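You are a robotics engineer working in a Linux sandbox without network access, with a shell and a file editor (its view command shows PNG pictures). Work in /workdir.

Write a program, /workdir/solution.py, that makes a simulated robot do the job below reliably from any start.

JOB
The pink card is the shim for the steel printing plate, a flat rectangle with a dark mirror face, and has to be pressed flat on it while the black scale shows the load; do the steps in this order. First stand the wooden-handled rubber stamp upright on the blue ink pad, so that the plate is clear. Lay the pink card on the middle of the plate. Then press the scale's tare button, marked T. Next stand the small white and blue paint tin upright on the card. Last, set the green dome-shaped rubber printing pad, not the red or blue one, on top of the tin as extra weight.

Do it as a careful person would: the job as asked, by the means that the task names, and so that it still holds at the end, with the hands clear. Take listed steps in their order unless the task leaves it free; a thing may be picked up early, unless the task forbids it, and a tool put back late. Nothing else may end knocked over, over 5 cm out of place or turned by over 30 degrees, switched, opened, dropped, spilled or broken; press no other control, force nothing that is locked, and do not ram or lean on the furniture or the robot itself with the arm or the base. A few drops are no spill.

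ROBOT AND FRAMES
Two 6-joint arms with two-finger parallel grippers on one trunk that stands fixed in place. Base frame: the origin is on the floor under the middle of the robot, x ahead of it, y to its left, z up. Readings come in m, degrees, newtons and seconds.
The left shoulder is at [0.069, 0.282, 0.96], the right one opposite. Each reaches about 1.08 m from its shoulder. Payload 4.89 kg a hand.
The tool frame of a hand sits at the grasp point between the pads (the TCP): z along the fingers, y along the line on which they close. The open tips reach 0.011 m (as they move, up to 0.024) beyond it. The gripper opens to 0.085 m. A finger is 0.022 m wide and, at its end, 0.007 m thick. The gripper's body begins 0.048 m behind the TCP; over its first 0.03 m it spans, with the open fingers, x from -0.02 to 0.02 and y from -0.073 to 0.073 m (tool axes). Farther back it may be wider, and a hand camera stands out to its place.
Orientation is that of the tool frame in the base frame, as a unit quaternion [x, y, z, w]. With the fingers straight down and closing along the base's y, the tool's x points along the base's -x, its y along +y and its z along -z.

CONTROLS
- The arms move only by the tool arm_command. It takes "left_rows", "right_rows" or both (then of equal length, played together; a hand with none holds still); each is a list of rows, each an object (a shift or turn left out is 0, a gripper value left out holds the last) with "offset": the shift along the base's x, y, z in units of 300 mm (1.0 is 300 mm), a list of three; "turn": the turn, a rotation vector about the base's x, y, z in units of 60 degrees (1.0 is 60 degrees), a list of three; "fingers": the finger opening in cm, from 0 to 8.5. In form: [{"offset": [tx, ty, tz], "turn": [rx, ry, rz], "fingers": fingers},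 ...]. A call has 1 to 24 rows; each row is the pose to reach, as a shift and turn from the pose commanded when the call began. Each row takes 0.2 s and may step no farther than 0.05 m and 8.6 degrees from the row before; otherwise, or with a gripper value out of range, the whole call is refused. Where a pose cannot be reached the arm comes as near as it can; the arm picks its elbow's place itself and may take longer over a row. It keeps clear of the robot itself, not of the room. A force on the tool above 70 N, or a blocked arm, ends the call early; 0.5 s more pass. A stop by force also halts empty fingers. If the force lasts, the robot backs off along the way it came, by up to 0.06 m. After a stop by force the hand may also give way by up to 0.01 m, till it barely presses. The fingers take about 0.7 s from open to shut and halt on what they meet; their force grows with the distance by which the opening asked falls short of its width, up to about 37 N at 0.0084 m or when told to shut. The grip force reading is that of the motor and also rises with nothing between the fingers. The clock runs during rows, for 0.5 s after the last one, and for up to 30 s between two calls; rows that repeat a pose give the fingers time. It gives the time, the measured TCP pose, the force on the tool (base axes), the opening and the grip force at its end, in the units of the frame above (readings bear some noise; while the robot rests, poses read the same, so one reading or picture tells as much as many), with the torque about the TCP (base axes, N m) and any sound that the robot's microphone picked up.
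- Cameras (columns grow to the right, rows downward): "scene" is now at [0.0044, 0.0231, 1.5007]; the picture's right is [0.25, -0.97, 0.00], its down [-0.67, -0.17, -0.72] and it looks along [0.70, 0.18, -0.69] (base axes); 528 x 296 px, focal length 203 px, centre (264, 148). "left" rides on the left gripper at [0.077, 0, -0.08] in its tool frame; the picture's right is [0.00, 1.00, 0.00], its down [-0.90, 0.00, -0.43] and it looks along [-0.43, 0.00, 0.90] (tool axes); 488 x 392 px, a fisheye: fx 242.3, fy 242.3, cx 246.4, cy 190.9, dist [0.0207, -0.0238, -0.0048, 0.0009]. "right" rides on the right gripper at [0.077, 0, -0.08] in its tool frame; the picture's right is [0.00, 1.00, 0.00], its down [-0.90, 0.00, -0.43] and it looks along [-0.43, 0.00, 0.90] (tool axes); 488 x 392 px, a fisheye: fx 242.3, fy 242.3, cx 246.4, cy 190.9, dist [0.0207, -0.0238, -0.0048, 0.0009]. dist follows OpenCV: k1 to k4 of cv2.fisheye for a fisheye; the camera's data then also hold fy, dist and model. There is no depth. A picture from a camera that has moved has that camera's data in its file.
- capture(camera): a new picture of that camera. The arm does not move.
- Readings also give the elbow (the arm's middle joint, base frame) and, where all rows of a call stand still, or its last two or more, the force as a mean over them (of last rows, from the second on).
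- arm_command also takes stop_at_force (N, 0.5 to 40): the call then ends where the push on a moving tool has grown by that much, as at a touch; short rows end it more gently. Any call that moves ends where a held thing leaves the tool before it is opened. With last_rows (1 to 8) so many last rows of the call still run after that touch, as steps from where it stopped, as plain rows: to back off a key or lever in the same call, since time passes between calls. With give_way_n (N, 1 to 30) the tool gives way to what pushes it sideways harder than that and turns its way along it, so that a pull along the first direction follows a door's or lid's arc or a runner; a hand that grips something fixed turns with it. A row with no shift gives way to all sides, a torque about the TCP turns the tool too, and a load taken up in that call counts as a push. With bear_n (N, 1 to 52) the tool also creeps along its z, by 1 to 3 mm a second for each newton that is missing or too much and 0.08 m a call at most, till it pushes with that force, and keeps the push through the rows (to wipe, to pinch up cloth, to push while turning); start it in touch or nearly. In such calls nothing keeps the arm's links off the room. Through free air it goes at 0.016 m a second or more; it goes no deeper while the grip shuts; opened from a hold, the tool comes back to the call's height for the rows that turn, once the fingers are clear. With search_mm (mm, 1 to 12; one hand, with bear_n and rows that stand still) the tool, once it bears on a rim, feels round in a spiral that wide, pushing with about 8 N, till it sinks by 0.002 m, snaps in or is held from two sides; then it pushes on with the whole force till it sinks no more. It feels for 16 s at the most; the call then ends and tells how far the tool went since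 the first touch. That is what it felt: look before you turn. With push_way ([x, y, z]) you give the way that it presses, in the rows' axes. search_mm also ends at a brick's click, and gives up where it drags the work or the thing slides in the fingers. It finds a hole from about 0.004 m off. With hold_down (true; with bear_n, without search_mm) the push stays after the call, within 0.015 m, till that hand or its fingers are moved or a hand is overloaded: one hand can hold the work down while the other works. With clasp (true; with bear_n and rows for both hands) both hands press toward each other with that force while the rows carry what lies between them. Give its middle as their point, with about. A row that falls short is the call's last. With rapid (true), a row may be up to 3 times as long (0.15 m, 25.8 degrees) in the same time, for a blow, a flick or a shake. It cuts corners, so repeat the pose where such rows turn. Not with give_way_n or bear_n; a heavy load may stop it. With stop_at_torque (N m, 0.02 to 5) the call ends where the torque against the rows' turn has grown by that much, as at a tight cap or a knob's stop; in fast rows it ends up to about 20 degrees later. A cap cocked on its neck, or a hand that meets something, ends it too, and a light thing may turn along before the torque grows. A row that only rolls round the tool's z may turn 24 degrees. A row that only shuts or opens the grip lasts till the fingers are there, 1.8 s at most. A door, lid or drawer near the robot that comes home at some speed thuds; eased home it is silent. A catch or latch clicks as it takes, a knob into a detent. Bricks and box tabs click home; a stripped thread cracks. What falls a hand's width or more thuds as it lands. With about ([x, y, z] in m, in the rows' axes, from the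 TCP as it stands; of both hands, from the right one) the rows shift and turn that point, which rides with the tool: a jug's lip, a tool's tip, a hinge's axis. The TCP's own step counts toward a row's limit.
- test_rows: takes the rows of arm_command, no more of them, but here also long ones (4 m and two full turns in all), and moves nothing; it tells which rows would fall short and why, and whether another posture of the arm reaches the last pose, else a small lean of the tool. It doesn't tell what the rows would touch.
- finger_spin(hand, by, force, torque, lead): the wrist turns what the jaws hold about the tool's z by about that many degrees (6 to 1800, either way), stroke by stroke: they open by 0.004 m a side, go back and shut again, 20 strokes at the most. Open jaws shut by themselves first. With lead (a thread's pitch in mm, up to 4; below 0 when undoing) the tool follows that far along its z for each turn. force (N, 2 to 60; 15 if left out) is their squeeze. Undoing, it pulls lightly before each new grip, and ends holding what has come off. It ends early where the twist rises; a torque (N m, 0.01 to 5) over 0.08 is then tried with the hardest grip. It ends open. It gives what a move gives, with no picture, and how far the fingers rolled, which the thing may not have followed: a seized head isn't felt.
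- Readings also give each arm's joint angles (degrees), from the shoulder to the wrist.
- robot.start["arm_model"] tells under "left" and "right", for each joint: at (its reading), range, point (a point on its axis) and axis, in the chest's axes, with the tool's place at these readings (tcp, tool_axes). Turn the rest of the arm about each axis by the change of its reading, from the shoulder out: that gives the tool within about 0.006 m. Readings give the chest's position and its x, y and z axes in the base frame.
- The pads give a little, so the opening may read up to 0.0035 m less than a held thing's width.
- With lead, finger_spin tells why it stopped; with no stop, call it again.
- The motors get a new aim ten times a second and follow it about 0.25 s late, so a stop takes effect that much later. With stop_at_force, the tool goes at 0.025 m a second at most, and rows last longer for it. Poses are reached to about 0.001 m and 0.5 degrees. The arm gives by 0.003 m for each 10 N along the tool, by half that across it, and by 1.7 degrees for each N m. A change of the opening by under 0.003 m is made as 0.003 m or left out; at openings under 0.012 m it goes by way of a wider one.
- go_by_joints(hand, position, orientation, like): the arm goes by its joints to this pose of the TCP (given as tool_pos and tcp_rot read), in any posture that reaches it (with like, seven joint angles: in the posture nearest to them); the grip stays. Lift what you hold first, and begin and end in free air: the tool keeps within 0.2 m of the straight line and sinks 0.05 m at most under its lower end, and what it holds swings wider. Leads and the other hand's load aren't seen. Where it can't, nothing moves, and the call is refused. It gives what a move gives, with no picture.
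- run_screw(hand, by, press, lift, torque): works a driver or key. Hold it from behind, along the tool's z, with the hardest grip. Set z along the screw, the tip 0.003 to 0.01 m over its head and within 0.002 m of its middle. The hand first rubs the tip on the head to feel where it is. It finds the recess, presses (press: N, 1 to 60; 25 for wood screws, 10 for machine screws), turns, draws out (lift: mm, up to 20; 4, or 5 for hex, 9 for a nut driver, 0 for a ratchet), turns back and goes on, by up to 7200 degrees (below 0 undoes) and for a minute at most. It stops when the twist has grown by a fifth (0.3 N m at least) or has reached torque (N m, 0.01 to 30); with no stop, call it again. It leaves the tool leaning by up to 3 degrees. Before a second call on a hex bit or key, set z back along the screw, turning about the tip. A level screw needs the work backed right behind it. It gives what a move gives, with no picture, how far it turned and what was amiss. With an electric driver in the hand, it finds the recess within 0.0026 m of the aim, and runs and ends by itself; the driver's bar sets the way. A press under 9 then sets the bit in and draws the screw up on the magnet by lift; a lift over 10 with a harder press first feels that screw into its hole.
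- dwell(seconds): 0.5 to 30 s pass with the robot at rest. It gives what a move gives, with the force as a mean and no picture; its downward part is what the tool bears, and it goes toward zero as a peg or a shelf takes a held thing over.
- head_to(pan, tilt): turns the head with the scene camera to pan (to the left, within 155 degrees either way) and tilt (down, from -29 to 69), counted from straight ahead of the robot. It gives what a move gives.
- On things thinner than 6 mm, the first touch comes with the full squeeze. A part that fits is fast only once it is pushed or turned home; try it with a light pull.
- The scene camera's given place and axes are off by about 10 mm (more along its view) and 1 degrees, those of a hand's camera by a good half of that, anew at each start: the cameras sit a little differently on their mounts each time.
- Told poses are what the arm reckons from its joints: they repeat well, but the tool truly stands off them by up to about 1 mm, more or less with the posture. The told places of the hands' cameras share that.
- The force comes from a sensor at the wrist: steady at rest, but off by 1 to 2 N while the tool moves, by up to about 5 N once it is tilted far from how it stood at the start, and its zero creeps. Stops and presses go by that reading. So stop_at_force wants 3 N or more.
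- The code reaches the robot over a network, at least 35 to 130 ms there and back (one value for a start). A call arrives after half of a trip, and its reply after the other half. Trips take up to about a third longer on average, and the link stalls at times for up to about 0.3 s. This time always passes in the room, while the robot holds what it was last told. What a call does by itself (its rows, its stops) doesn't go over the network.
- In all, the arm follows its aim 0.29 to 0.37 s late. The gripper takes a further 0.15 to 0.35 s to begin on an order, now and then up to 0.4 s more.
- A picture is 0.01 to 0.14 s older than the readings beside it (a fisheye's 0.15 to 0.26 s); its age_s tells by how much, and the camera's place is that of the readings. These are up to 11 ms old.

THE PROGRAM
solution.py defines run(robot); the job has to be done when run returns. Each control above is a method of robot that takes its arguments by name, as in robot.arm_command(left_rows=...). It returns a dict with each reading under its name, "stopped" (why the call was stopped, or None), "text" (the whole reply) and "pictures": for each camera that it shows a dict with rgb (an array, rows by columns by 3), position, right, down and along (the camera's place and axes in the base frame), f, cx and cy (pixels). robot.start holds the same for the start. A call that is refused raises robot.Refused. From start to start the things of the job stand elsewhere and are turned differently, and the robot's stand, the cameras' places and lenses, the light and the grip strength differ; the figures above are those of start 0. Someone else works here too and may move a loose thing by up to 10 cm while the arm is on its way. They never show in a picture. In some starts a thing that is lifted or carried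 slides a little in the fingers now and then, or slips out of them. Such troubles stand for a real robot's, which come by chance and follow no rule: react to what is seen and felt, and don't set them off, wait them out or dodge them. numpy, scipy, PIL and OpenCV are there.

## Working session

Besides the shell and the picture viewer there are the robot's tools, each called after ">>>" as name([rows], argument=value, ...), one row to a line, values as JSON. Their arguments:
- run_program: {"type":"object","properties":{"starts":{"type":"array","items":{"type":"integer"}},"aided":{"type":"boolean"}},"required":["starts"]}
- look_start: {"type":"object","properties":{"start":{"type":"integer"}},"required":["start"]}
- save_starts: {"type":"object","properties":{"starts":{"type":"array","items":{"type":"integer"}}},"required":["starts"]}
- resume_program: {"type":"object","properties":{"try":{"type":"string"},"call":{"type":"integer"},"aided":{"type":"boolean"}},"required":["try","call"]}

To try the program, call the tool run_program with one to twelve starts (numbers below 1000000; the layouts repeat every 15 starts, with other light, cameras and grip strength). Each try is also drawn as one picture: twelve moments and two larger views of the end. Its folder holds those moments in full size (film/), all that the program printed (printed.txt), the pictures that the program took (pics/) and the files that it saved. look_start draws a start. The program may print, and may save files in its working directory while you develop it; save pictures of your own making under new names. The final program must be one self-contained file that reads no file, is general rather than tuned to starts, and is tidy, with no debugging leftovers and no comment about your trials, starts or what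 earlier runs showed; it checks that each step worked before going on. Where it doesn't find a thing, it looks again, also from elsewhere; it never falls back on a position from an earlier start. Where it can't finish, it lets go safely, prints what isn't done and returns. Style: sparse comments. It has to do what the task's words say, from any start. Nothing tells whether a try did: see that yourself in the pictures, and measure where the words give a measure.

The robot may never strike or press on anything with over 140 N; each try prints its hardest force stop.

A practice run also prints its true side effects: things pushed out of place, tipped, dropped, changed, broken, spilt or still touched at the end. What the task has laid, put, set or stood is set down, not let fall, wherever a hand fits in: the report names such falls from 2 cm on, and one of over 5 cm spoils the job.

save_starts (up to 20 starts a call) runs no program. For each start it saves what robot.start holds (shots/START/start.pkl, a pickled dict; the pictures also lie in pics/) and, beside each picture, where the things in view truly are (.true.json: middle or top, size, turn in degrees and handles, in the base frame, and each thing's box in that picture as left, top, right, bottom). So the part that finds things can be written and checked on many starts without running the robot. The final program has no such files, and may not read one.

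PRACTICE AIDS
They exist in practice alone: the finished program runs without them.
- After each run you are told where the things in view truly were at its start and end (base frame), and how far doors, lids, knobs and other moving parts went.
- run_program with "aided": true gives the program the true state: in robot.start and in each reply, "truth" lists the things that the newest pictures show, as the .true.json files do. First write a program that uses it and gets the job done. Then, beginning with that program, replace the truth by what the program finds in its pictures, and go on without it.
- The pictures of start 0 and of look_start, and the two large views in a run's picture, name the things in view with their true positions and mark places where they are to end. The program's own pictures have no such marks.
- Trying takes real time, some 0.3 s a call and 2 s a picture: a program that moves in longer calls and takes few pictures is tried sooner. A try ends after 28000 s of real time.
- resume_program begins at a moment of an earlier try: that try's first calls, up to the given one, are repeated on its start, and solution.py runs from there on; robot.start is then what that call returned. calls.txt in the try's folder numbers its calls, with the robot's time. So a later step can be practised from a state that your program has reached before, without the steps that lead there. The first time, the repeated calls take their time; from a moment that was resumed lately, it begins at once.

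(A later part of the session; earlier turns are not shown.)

View /workdir/v/scene0.png

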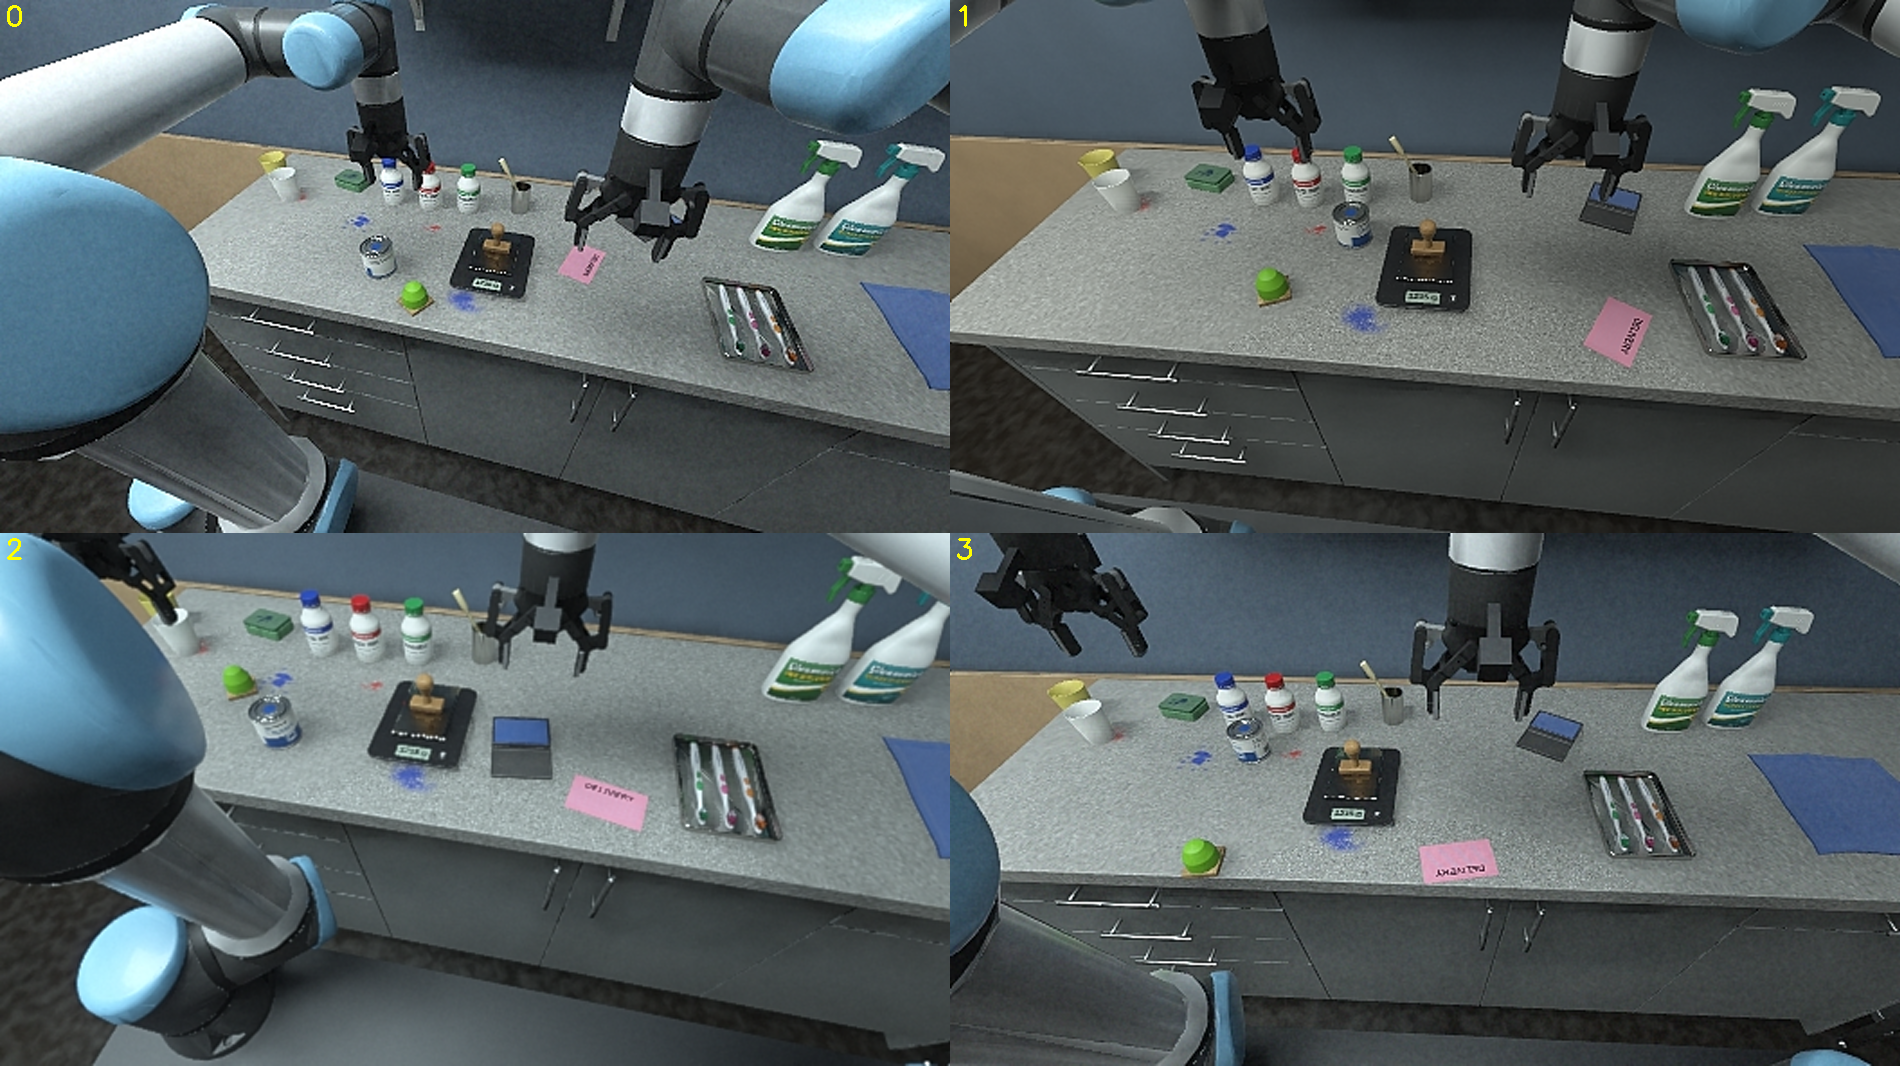

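View /workdir/v/scene4.png

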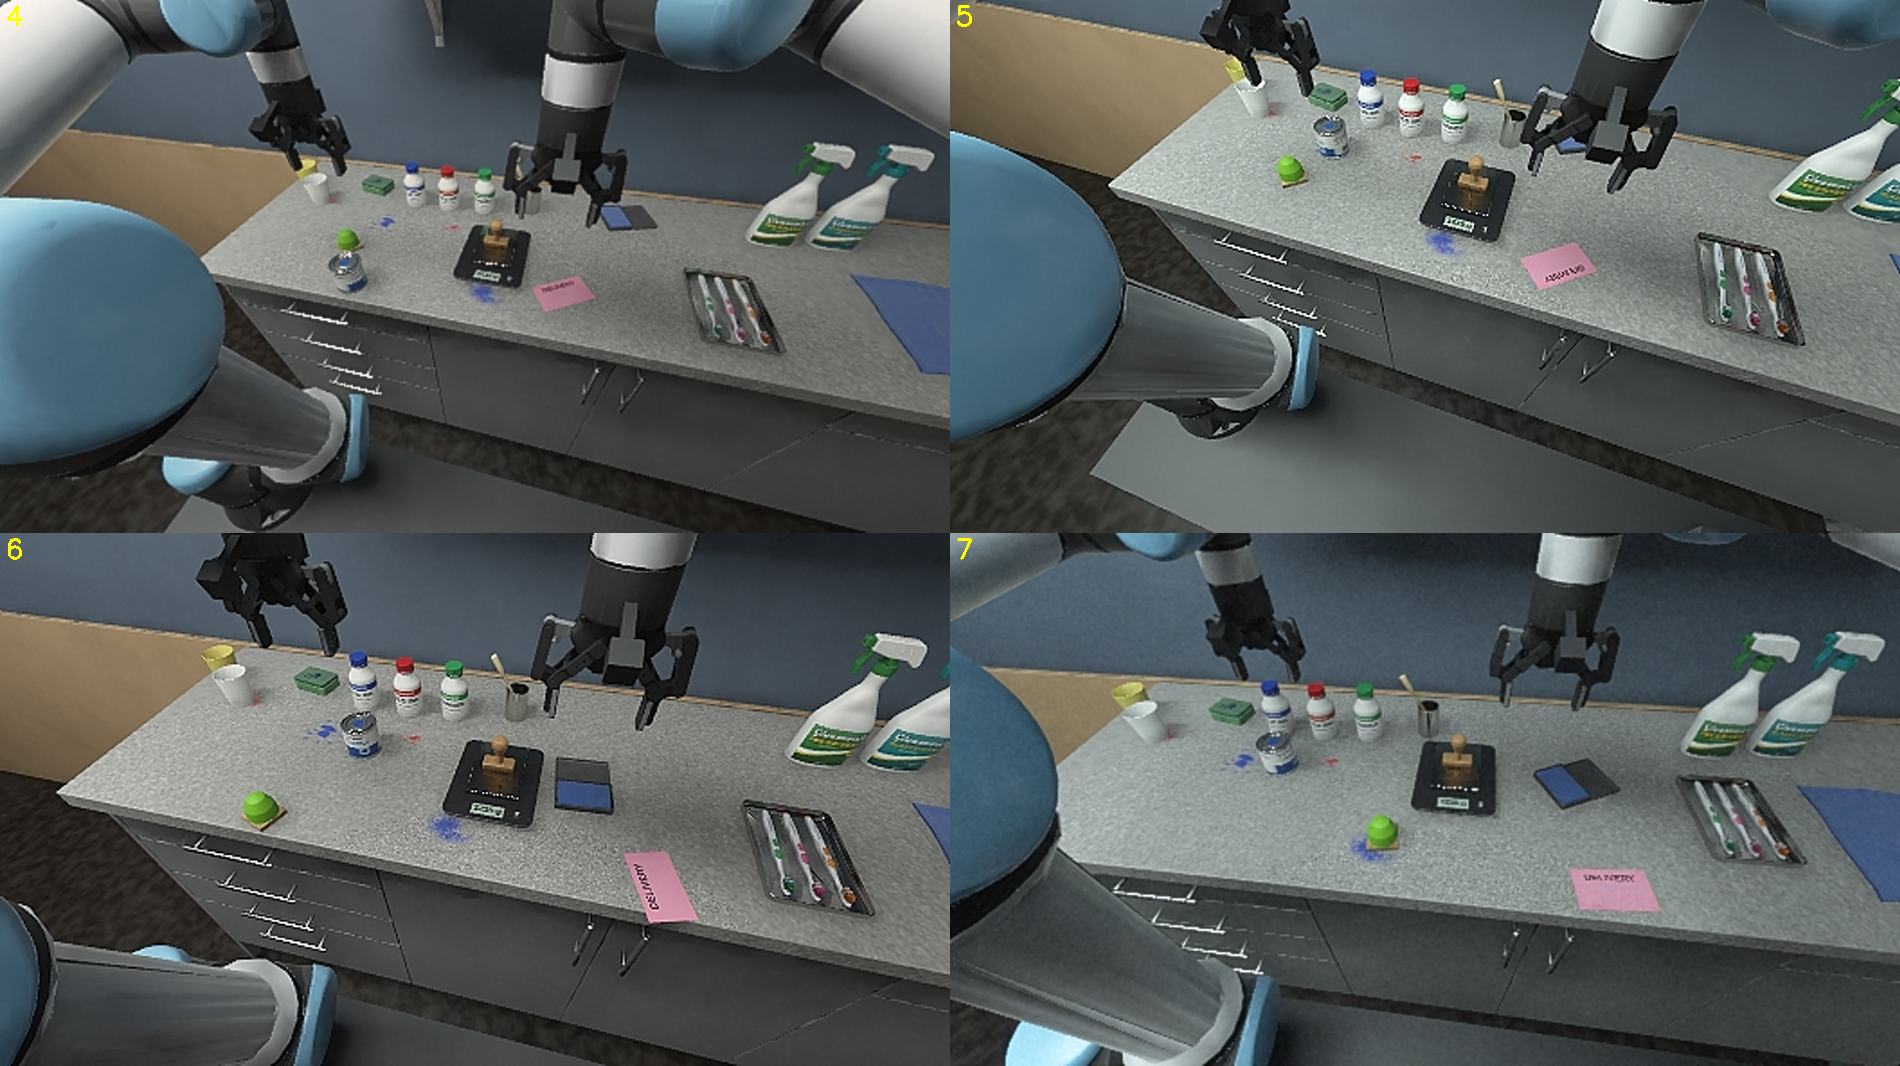

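View /workdir/v/scene8.png

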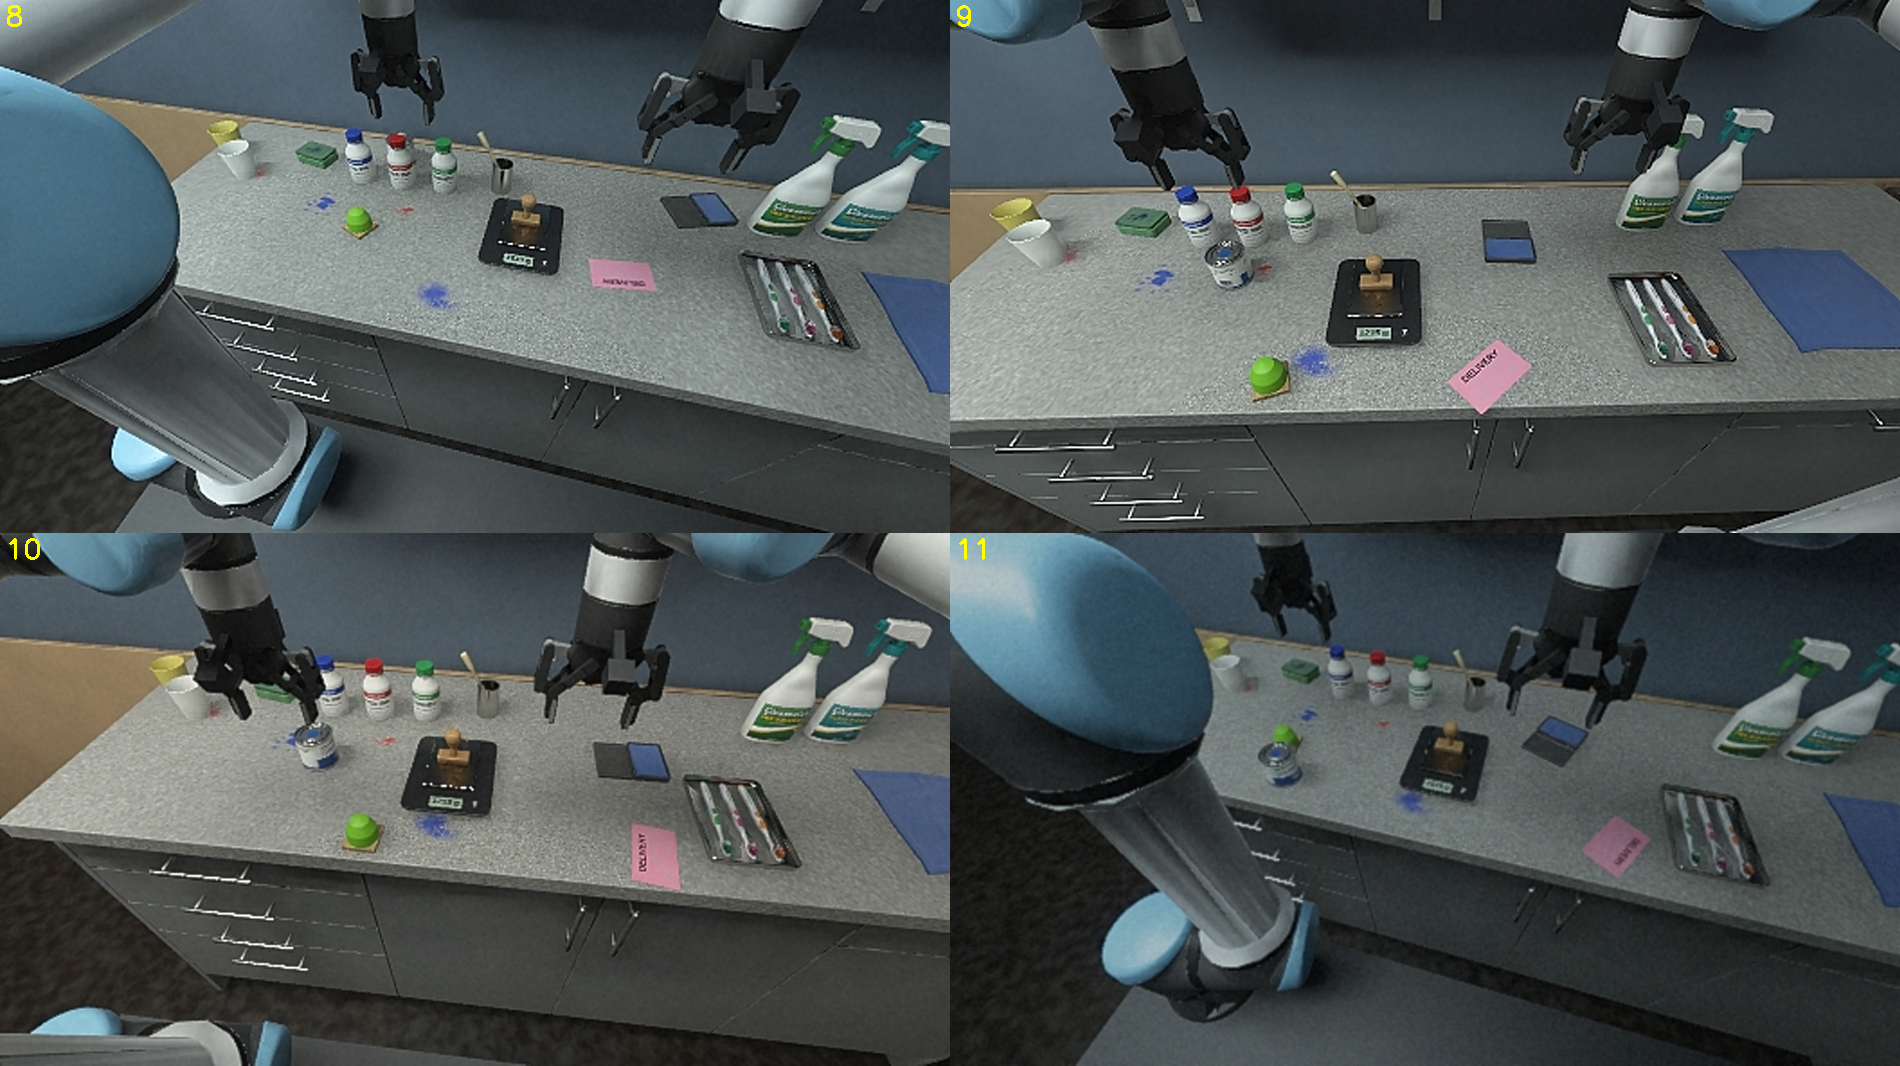

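View /workdir/v/scene12.png

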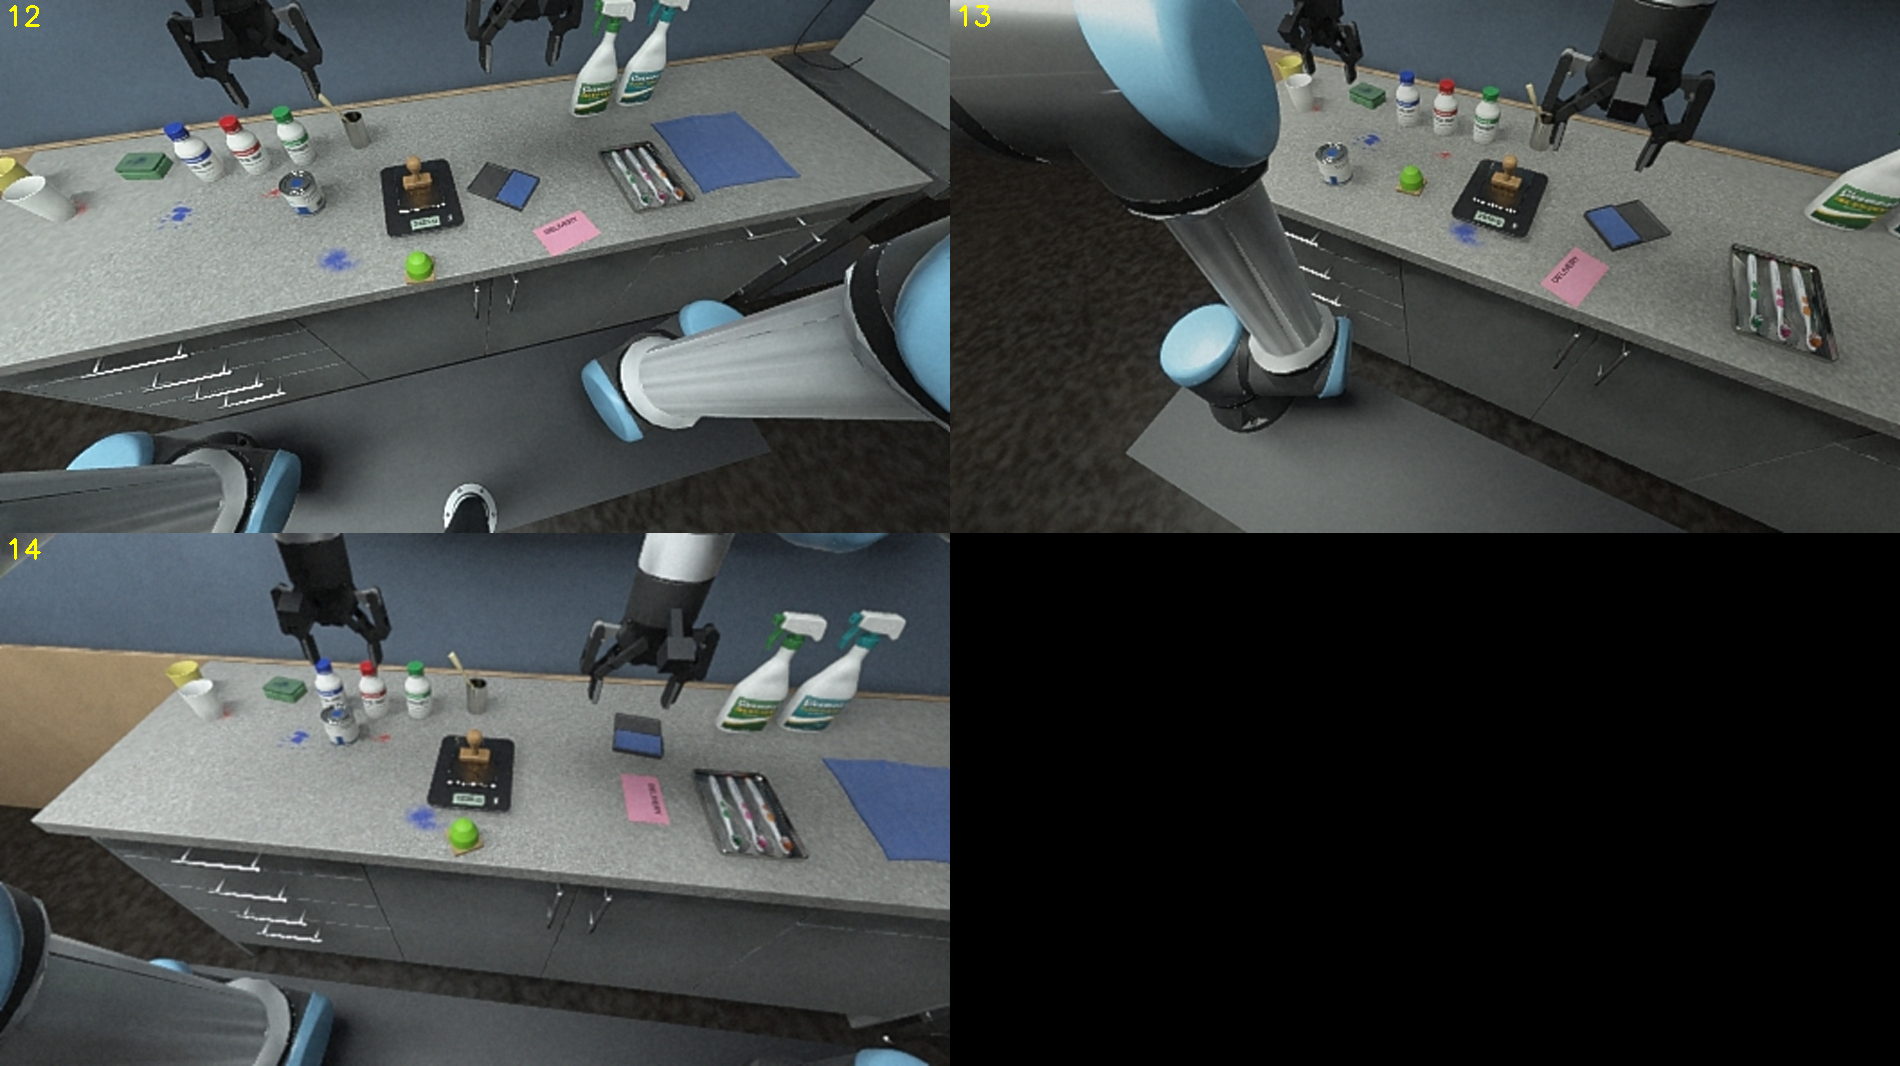

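```bash
cd /workdir; python3 -c "
import pickle,cv2,numpy as np
for s in range(15):
    st=pickle.load(open(f'shots/{s}/start.pkl','rb'))
    p=st['pictures']
    print(s,p['scene']['f'],p['scene']['position'],[ (p[c]['f'],p[c]['cx'],p[c]['cy'],p[c]['rgb'].shape[:2]) for c in ('left','right')],p['left']['dist'],st['left_tcp_rot'],st['right_tcp_rot'])
ims=[]
for s in (0,8,11):
    st=pickle.load(open(f'shots/{s}/start.pkl','rb'))
    ims.append(np.vstack([cv2.resize(st['pictures'][c]['rgb'][:,:,::-1],None,fx=1.3,fy=1.3,interpolation=cv2.INTER_CUBIC) for c in ('left','right')]))
cv2.imwrite('v/h.png',np.hstack(ims))
"
```

```text
0 203.1 [0.0044 0.0231 1.5007] [(242.3, 246.4, 190.9, (392, 488)), (242.3, 246.4, 190.9, (392, 488))] [ 0.0207 -0.0238 -0.0048  0.0009] [0.0, 1.0, 0.001, 0.0] [0.0, 1.0, 0.0, 0.0]
1 234.8 [0.0054 0.0103 1.4983] [(242.3, 246.4, 190.9, (392, 488)), (242.3, 246.4, 190.9, (392, 488))] [ 0.0207 -0.0238 -0.0048  0.0009] [0.0, 1.0, 0.0, 0.001] [0.0, 1.0, 0.0, 0.001]
2 239.4 [-0.0048  0.0154  1.4854] [(242.3, 246.4, 190.9, (392, 488)), (242.3, 246.4, 190.9, (392, 488))] [ 0.0207 -0.0238 -0.0048  0.0009] [0.0, 1.0, 0.0, 0.0] [0.0, 1.0, 0.0, 0.0]
3 225.3 [0.0046 0.0024 1.4962] [(242.3, 246.4, 190.9, (392, 488)), (242.3, 246.4, 190.9, (392, 488))] [ 0.0207 -0.0238 -0.0048  0.0009] [0.002, 1.0, 0.003, -0.001] [0.001, 1.0, -0.001, -0.001]
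4 182.9 [0.0036 0.0225 1.4989] [(242.3, 246.4, 190.9, (392, 488)), (242.3, 246.4, 190.9, (392, 488))] [ 0.0207 -0.0238 -0.0048  0.0009] [0.0, 1.0, 0.0, 0.0] [0.0, 1.0, 0.0, 0.0]
5 199.4 [-0.0099  0.0256  1.4826] [(242.3, 246.4, 190.9, (392, 488)), (242.3, 246.4, 190.9, (392, 488))] [ 0.0207 -0.0238 -0.0048  0.0009] [0.0, 1.0, 0.0, -0.001] [0.0, 1.0, 0.0, 0.0]
6 227.2 [0.0016 0.021  1.4953] [(242.3, 246.4, 190.9, (392, 488)), (242.3, 246.4, 190.9, (392, 488))] [ 0.0207 -0.0238 -0.0048  0.0009] [0.001, 1.0, 0.0, 0.0] [0.001, 1.0, 0.0, 0.0]
7 206.7 [0.0038 0.0113 1.496 ] [(242.3, 246.4, 190.9, (392, 488)), (242.3, 246.4, 190.9, (392, 488))] [ 0.0207 -0.0238 -0.0048  0.0009] [-0.001, 1.0, 0.0, 0.0] [-0.001, 1.0, 0.001, -0.001]
8 202.3 [3.000e-04 1.940e-02 1.493e+00] [(242.3, 246.4, 190.9, (392, 488)), (242.3, 246.4, 190.9, (392, 488))] [ 0.0207 -0.0238 -0.0048  0.0009] [0.0, 1.0, 0.0, 0.0] [0.0, 1.0, 0.001, 0.001]
9 226.6 [ 0.0078 -0.0031  1.5015] [(242.3, 246.4, 190.9, (392, 488)), (242.3, 246.4, 190.9, (392, 488))] [ 0.0207 -0.0238 -0.0048  0.0009] [0.001, 1.0, 0.001, 0.001] [0.0, 1.0, 0.0, 0.0]
10 234.7 [0.0044 0.0086 1.4965] [(242.3, 246.4, 190.9, (392, 488)), (242.3, 246.4, 190.9, (392, 488))] [ 0.0207 -0.0238 -0.0048  0.0009] [-0.001, 1.0, -0.001, 0.001] [0.0, 1.0, 0.0, 0.001]
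11 196.5 [-0.0032  0.0229  1.4896] [(242.3, 246.4, 190.9, (392, 488)), (242.3, 246.4, 190.9, (392, 488))] [ 0.0207 -0.0238 -0.0048  0.0009] [0.0, 1.0, 0.0, 0.0] [0.0, 1.0, 0.0, 0.0]
12 181.1 [-0.012  -0.0174  1.4783] [(242.3, 246.4, 190.9, (392, 488)), (242.3, 246.4, 190.9, (392, 488))] [ 0.0207 -0.0238 -0.0048  0.0009] [0.0, 1.0, 0.0, 0.0] [-0.001, 1.0, 0.0, 0.001]
13 206.7 [-0.0101  0.0359  1.487 ] [(242.3, 246.4, 190.9, (392, 488)), (242.3, 246.4, 190.9, (392, 488))] [ 0.0207 -0.0238 -0.0048  0.0009] [0.0, 1.0, 0.0, 0.0] [0.0, 1.0, 0.0, 0.001]
14 208.5 [6.0000e-04 1.1100e-02 1.4914e+00] [(242.3, 246.4, 190.9, (392, 488)), (242.3, 246.4, 190.9, (392, 488))] [ 0.0207 -0.0238 -0.0048  0.0009] [-0.001, 1.0, 0.0, 0.0] [0.0, 1.0, 0.0, 0.001]
```

View /workdir/v/h.png

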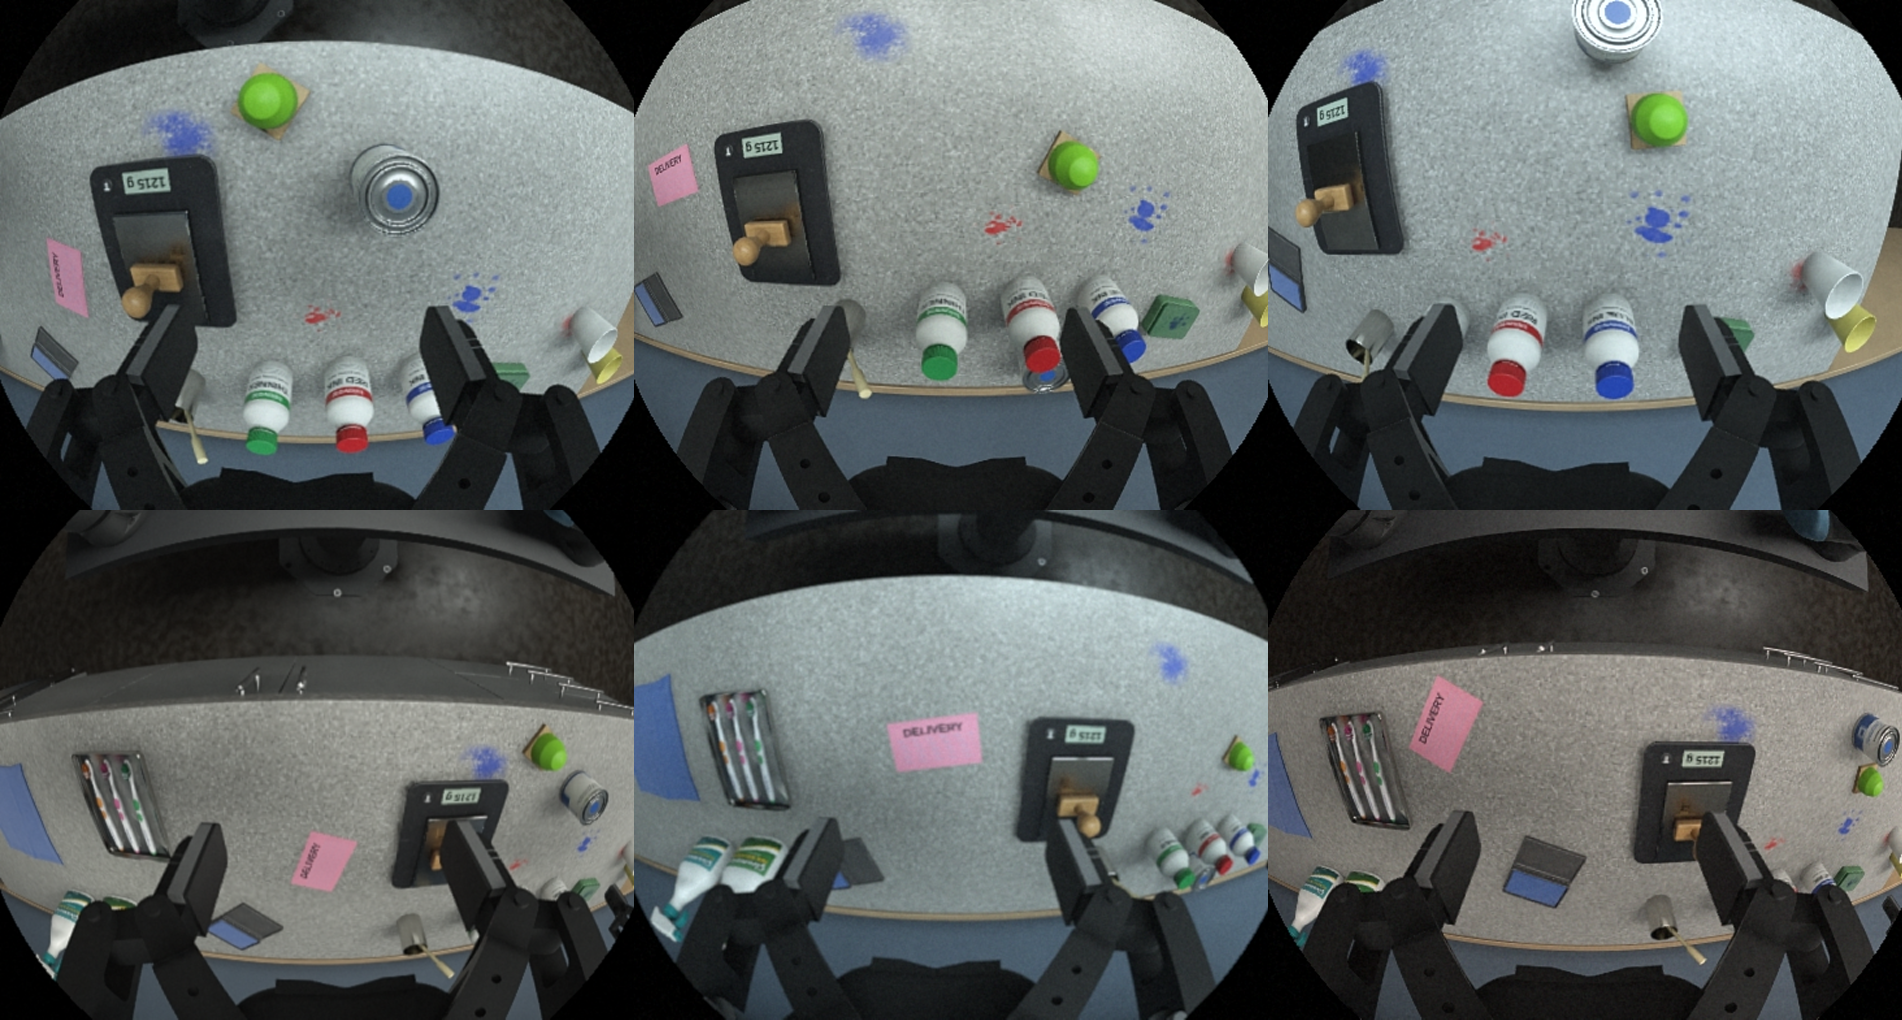

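```bash
cd /workdir; mkdir -p dev; cat > dev/lib0.py <<'E'
import numpy as np, cv2, pickle
from scipy.spatial.transform import Rotation as Rot

def down(yaw=0.0, lean=0.0):
    base = Rot.from_quat([0, 1, 0, 0])
    return Rot.from_euler('z', yaw, degrees=True) * Rot.from_euler('y', -lean, degrees=True) * base

class Arm:
    def __init__(s, robot, side):
        s.robot, s.side = robot, side
        s.take(robot.start)
    def take(s, r):
        s.r = r
        k = s.side
        if k + '_tool_pos' not in r: return r
        s.p = np.array(r[k + '_tool_pos']); s.R = Rot.from_quat(r[k + '_tcp_rot'])
        s.F = np.array(r[k + '_ft_force']); s.T = np.array(r[k + '_ft_torque']); s.open = r[k + '_opening']; s.q = r[k + '_joint angles']
        return r
    def rows(s, p, R, fingers, step, turn):
        d = np.array(p) - s.p; w = (R * s.R.inv()).as_rotvec(degrees=True)
        n = int(max(1, np.ceil(np.linalg.norm(d) / step), np.ceil(np.linalg.norm(w) / turn)))
        return d, w, n
    def go(s, p=None, R=None, fingers=None, step=0.04, turn=8.0, hold=0, **kw):
        p = s.p if p is None else p; R = s.R if R is None else R
        d, w, n = s.rows(p, R, fingers, step, turn)
        i = 0
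        while i < n:
            m = min(24 - hold, n - i)
            rows = []
            for j in list(range(1, m + 1)) + [m] * hold:
                row = dict(offset=list(d * j / n / 0.3), turn=list(w * j / n / 60))
                if fingers is not None: row['fingers'] = fingers
                rows.append(row)
            s.take(s.robot.arm_command(**{s.side + '_rows': rows}, **kw))
            if s.r['stopped']: break
            i += m
        return s.r
    def by(s, d, **kw):
        return s.go(s.p + np.array(d), **kw)
    def grip(s, cm):
        return s.take(s.robot.arm_command(**{s.side + '_rows': [dict(fingers=cm)] * 2}))
    def show(s, tag=''):
        print(tag, s.side, 'p', s.p.round(4), 'F', s.F, 'T', s.T, 'open', s.open, 'gf', s.r[s.side + '_finger_force'], 'q', s.q, 'stop', s.r['stopped'], 't', s.r['clock'])

LOG = []
def snap(robot, cam, tag=''):
    r = robot.capture(camera=cam)
    LOG.append((tag, cam, r))
    pickle.dump(LOG, open('log.pkl', 'wb'))
    return r
def truth(r):
    return {t['name']: t for t in r['truth']}
E
cat > dev/e1.py <<'E'
def run(robot):
    print(robot.start.keys()); print(robot.start.get('truth'))
    L, R = Arm(robot, 'left'), Arm(robot, 'right')
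    r = R.go([0.45, -0.25, 1.2], down(0)); print(r['text']); print(r.keys(), r['pictures'].keys())
    r = snap(robot, 'right', 'a'); print(r['text'], r.keys())
    for pan, tilt in ((0, 15), (-60, 25), (60, 25)):
        r = robot.head_to(pan=pan, tilt=tilt); print(r['pictures'].keys())
        snap(robot, 'scene')
    for yaw in (60, -60, 0):
        R.go([0.55, -0.15, 1.1], down(yaw)); R.show(); snap(robot, 'right', 'cal')
    R.go([0.60, 0.0, 1.1], down(0)); 
    L.go([0.55, 0.45, 1.15], down(0))
    R.go([0.62, 0.133, 1.05], down(0, -25)); R.show(); snap(robot, 'right', 'scale')
    R.go([0.62, 0.133, 1.05], down(0, 0)); R.show(); snap(robot, 'right', 'scale')
    R.go([0.62, -0.1, 1.15], down(0, 0))
    R.go([0.88, -0.26, 1.08], down(0, 0)); R.show(); snap(robot, 'right', 'ink')
    snap(robot, 'scene')
    L.go([0.55, 0.39, 1.04], down(0)); L.show(); snap(robot, 'left', 'tin')
    L.go([0.50, 0.274, 1.04], down(0)); L.show(); snap(robot, 'left', 'pad')
    L.go([0.42, 0.274, 1.04], down(0, 30)); L.show(); snap(robot, 'left', 'pad')
E
cat dev/lib0.py dev/e1.py > solution.py
```

```text
(no output)
```

>>> run_program(starts=[0], aided=true)

```text
start 0: the program ran to its end; ended at 33 s after 30 calls; force stops 0; side effects: none; picture: runs/002_start0/film.png
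truly, at the start (base frame, m): rubber stamp middle [0.65, 0.133, 0.977], turned 90.0 degrees; stamp pad top [0.908, -0.267, 0.924], turned 42.0 degrees; delivery card middle [0.683, -0.071, 0.911], turned 162.0 degrees; steel printing plate middle [0.65, 0.133, 0.933], turned 90.0 degrees; ink scale tare button middle [0.542, 0.078, 0.929], slid to -0.0 (shut 0.0, open 0.002); small enamel tin middle [0.55, 0.39, 0.946], turned 72.0 degrees; spare printing pad middle [0.47, 0.274, 0.938], turned -123.0 degrees; red ink cap middle [0.828, 0.36, 1.033], turned -82.0 degrees; ink scale middle [0.628, 0.133, 0.919], turned -90.0 degrees; thinner cap middle [0.838, 0.25, 1.033], turned -96.0 degrees; blue ink cap middle [0.828, 0.47, 1.033], turned -90.0 degrees; red ink bottle middle [0.828, 0.36, 0.974], turned -82.0 degrees; thinner bottle middle [0.838, 0.25, 0.974], turned -96.0 degrees; blue ink bottle middle [0.828, 0.47, 0.974], turned -90.0 degrees; stirring stick middle [0.868, 0.13, 0.988], turned 90.0 degrees; stick pot middle [0.868, 0.11, 0.947], turned 90.0 degrees
truly, at the end (base frame, m): rubber stamp middle [0.65, 0.133, 0.977], turned 90.0 degrees; stamp pad top [0.908, -0.267, 0.924], turned 42.0 degrees; delivery card middle [0.683, -0.071, 0.911], turned 162.0 degrees; steel printing plate middle [0.65, 0.133, 0.933], turned 90.0 degrees; ink scale tare button middle [0.542, 0.078, 0.929], slid to -0.0 (shut 0.0, open 0.002); small enamel tin middle [0.55, 0.39, 0.946], turned 72.0 degrees; spare printing pad middle [0.47, 0.274, 0.938], turned -123.0 degrees; ink pad middle [0.884, -0.24, 0.918], turned 42.0 degrees; solvent spray trigger middle [0.858, -0.493, 1.135], turned to -0.0 degrees (shut 0.0, open 20.0); ink scale middle [0.628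, 0.133, 0.919], turned -90.0 degrees; solvent spray middle [0.858, -0.53, 1.045], turned -90.0 degrees; printed green-grip toothbrush middle [0.578, -0.367, 0.923], turned 178.0 degrees; printed pink-grip toothbrush middle [0.578, -0.407, 0.923], turned 180.0 degrees; steel curing tray middle [0.578, -0.407, 0.918], turned 90.0 degrees; glass cleaner trigger middle [0.878, -0.643, 1.135], turned to -0.0 degrees (shut 0.0, open 20.0); printed orange-grip toothbrush middle [0.578, -0.447, 0.923], turned -178.0 degrees
truly, parts that move: ink scale tare button slides from 0 (shut) to 2 (open) mm: -0 at the start, -0 to -0 on the way, -0 at the end; solvent spray trigger turns from 0 (shut) to 20 (open) degrees: -0 at the start, -0 to -0 on the way, -0 at the end; glass cleaner trigger turns from 0 (shut) to 20 (open) degrees: -0 at the start, -0 to -0 on the way, -0 at the end
, 0.0, 89.3, 88.1, 90.0, -3.7]
left_elbow: [0.0521, 0.412, 1.3852]
right_tool_pos: [0.4501, -0.2506, 1.2005]
right_tcp_rot: [0.0, 1.0, 0.002, 0.0]
right_ft_force: [0.6, 0.0, 0.2]
right_ft_torque: [-0.02, 0.08, 0.0]
right_opening: 0.0851
right_finger_force: 0.0
right_joint angles: [5.0, -11.3, 0.0, 91.6, 80.3, 89.8, 5.0]
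right_elbow: [-0.023, -0.4199, 1.3769]
right joints allow a turn about the tool's z of: [170.0, -180.0]
chest position: [0.0002, -0.0001, 0.9602]
chest axes: [[1.0, 0.0, -0.0001], [0.0, 1.0, 0.0], [0.0001, 0.0, 1.0]]
head pan, tilt: [14.3, 43.6]
dict_keys(['stopped', 'text', 'clock', 'left_tool_pos', 'left_tcp_rot', 'left_ft_force', 'left_ft_torque', 'left_opening', 'left_finger_force', 'left_joint angles', 'left_elbow', 'right_tool_pos', 'right_tcp_rot', 'right_ft_force', 'right_ft_torque', 'right_opening', 'right_finger_force', 'right_joint angles', 'right_elbow', "right joints allow a turn about the tool's z of", 'chest position', 'chest axes', 'head pan, tilt', 'truth', 'pictures']) dict_keys([])
taken dict_keys(['stopped', 'text', 'taken', 'truth', 'pictures'])
dict_keys([])
dict_keys([])
dict_keys([])
 right p [ 0.5502 -0.1495  1.0997] F [0.3 0.1 0.3] T [0.   0.04 0.01] open 0.0851 gf 0.1 q [15.1, 7.2, 0.0, 88.7, 96.0, 90.0, -45.1] stop None t 10.3
 right p [ 0.5498 -0.1499  1.0997] F [0.  0.5 0.3] T [-0.05 -0.02  0.02] open 0.0851 gf 0.2 q [15.1, 7.3, 0.0, 88.4, 95.5, 90.1, 75.3] stop None t 14.4
 right p [ 0.55   -0.1497  1.1004] F [ 0.4  0.  -0.2] T [0.01 0.06 0.01] open 0.0851 gf 0.0 q [15.0, 7.3, 0.0, 88.4, 95.4, 90.0, 15.2] stop None t 16.9
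 right p [0.6166 0.1208 1.0526] F [1.  1.9 1.3] T [-0.27  0.06  0.15] open 0.0851 gf 0.1 q [30.5, 62.2, 0.0, 5.0, 48.0, 78.3, 28.3] stop None t 21.9
 right p [0.6197 0.1327 1.0506] F [ 1.  -0.1  0.5] T [0.03 0.12 0.  ] open 0.0851 gf 0.1 q [34.8, 42.2, 0.0, 45.2, 86.9, 89.9, 35.0] stop None t 23.4
 right p [ 0.8801 -0.26    1.0806] F [ 0.  -0.1  0. ] T [0.02 0.01 0.03] open 0.0851 gf 0.0 q [1.8, 56.3, 0.0, 14.8, 71.1, 89.8, 1.8] stop None t 28.0
 left p [0.55   0.389  1.0399] F [ 0.2 -0.6  0.3] T [0.09 0.03 0.01] open 0.0851 gf 0.1 q [-12.2, -0.7, 0.0, 105.9, 105.2, 90.1, -12.1] stop None t 29.8
 left p [0.4997 0.2743 1.04  ] F [-0.5 -0.3  0.1] T [ 0.02 -0.05 -0.01] open 0.0851 gf 0.0 q [1.6, -4.7, 0.0, 109.8, 105.1, 90.2, 1.6] stop None t 31.6
 left p [0.4202 0.2746 1.0402] F [ 0.3 -1.1  0.8] T [0.14 0.09 0.1 ] open 0.0851 gf 0.1 q [2.5, -29.9, 0.0, 139.2, 139.5, 91.0, 2.2] stop None t 33.3
```

```bash
cd /workdir; ls runs/002_start0 runs/002_start0/pics; cat runs/002_start0/calls.txt | cut -c1-200 | head -12; cat > dev/m.py <<'E'
import sys,cv2,numpy as np
# m.py out cols scale files...
out,cols,sc=sys.argv[1],int(sys.argv[2]),float(sys.argv[3])
ims=[]
for f in sys.argv[4:]:
    im=cv2.imread(f); im=cv2.resize(im,None,fx=sc,fy=sc,interpolation=cv2.INTER_CUBIC if sc>1 else cv2.INTER_AREA)
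    cv2.putText(im,'/'.join(f.split('/')[-3:]).replace('pics/','')[:-4],(4,14),0,0.45,(0,255,255),1); ims.append(im)
H=max(i.shape[0] for i in ims); W=max(i.shape[1] for i in ims)
ims=[cv2.copyMakeBorder(i,0,H-i.shape[0],0,W-i.shape[1],0) for i in ims]
while len(ims)%cols: ims.append(ims[0]*0)
cv2.imwrite(out,np.vstack([np.hstack(ims[i:i+cols]) for i in range(0,len(ims),cols)]))
E
python3 dev/m.py v/a.png 2 1.5 runs/002_start0/pics/*scene.png;  python3 dev/m.py v/b.png 3 1.3 $(ls runs/002_start0/pics/*{right,left}.png | grep -v 000_ | tail -n 9)
```

```text
runs/002_start0:
calls.txt
film
film.png
log.pkl
pics
printed.txt
solution.py

runs/002_start0/pics:
000_left.json
000_left.png
000_right.json
000_right.png
000_scene.json
000_scene.png
002_right.json
002_right.png
004_scene.json
004_scene.png
006_scene.json
006_scene.png
008_scene.json
008_scene.png
010_right.json
010_right.png
013_right.json
013_right.png
015_right.json
015_right.png
020_right.json
020_right.png
022_right.json
022_right.png
026_right.json
026_right.png
027_scene.json
027_scene.png
029_left.json
029_left.png
031_left.json
031_left.png
034_left.json
034_left.png
1 1.9 s arm_command
2 1.9 s capture
3 3.4 s head_to
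4 3.5 s capture
5 5.3 s head_to
6 5.3 s capture
7 7.9 s head_to
8 8.0 s capture
9 10.3 s arm_command
10 10.4 s capture
11 14.4 s arm_command
12 14.5 s capture
```

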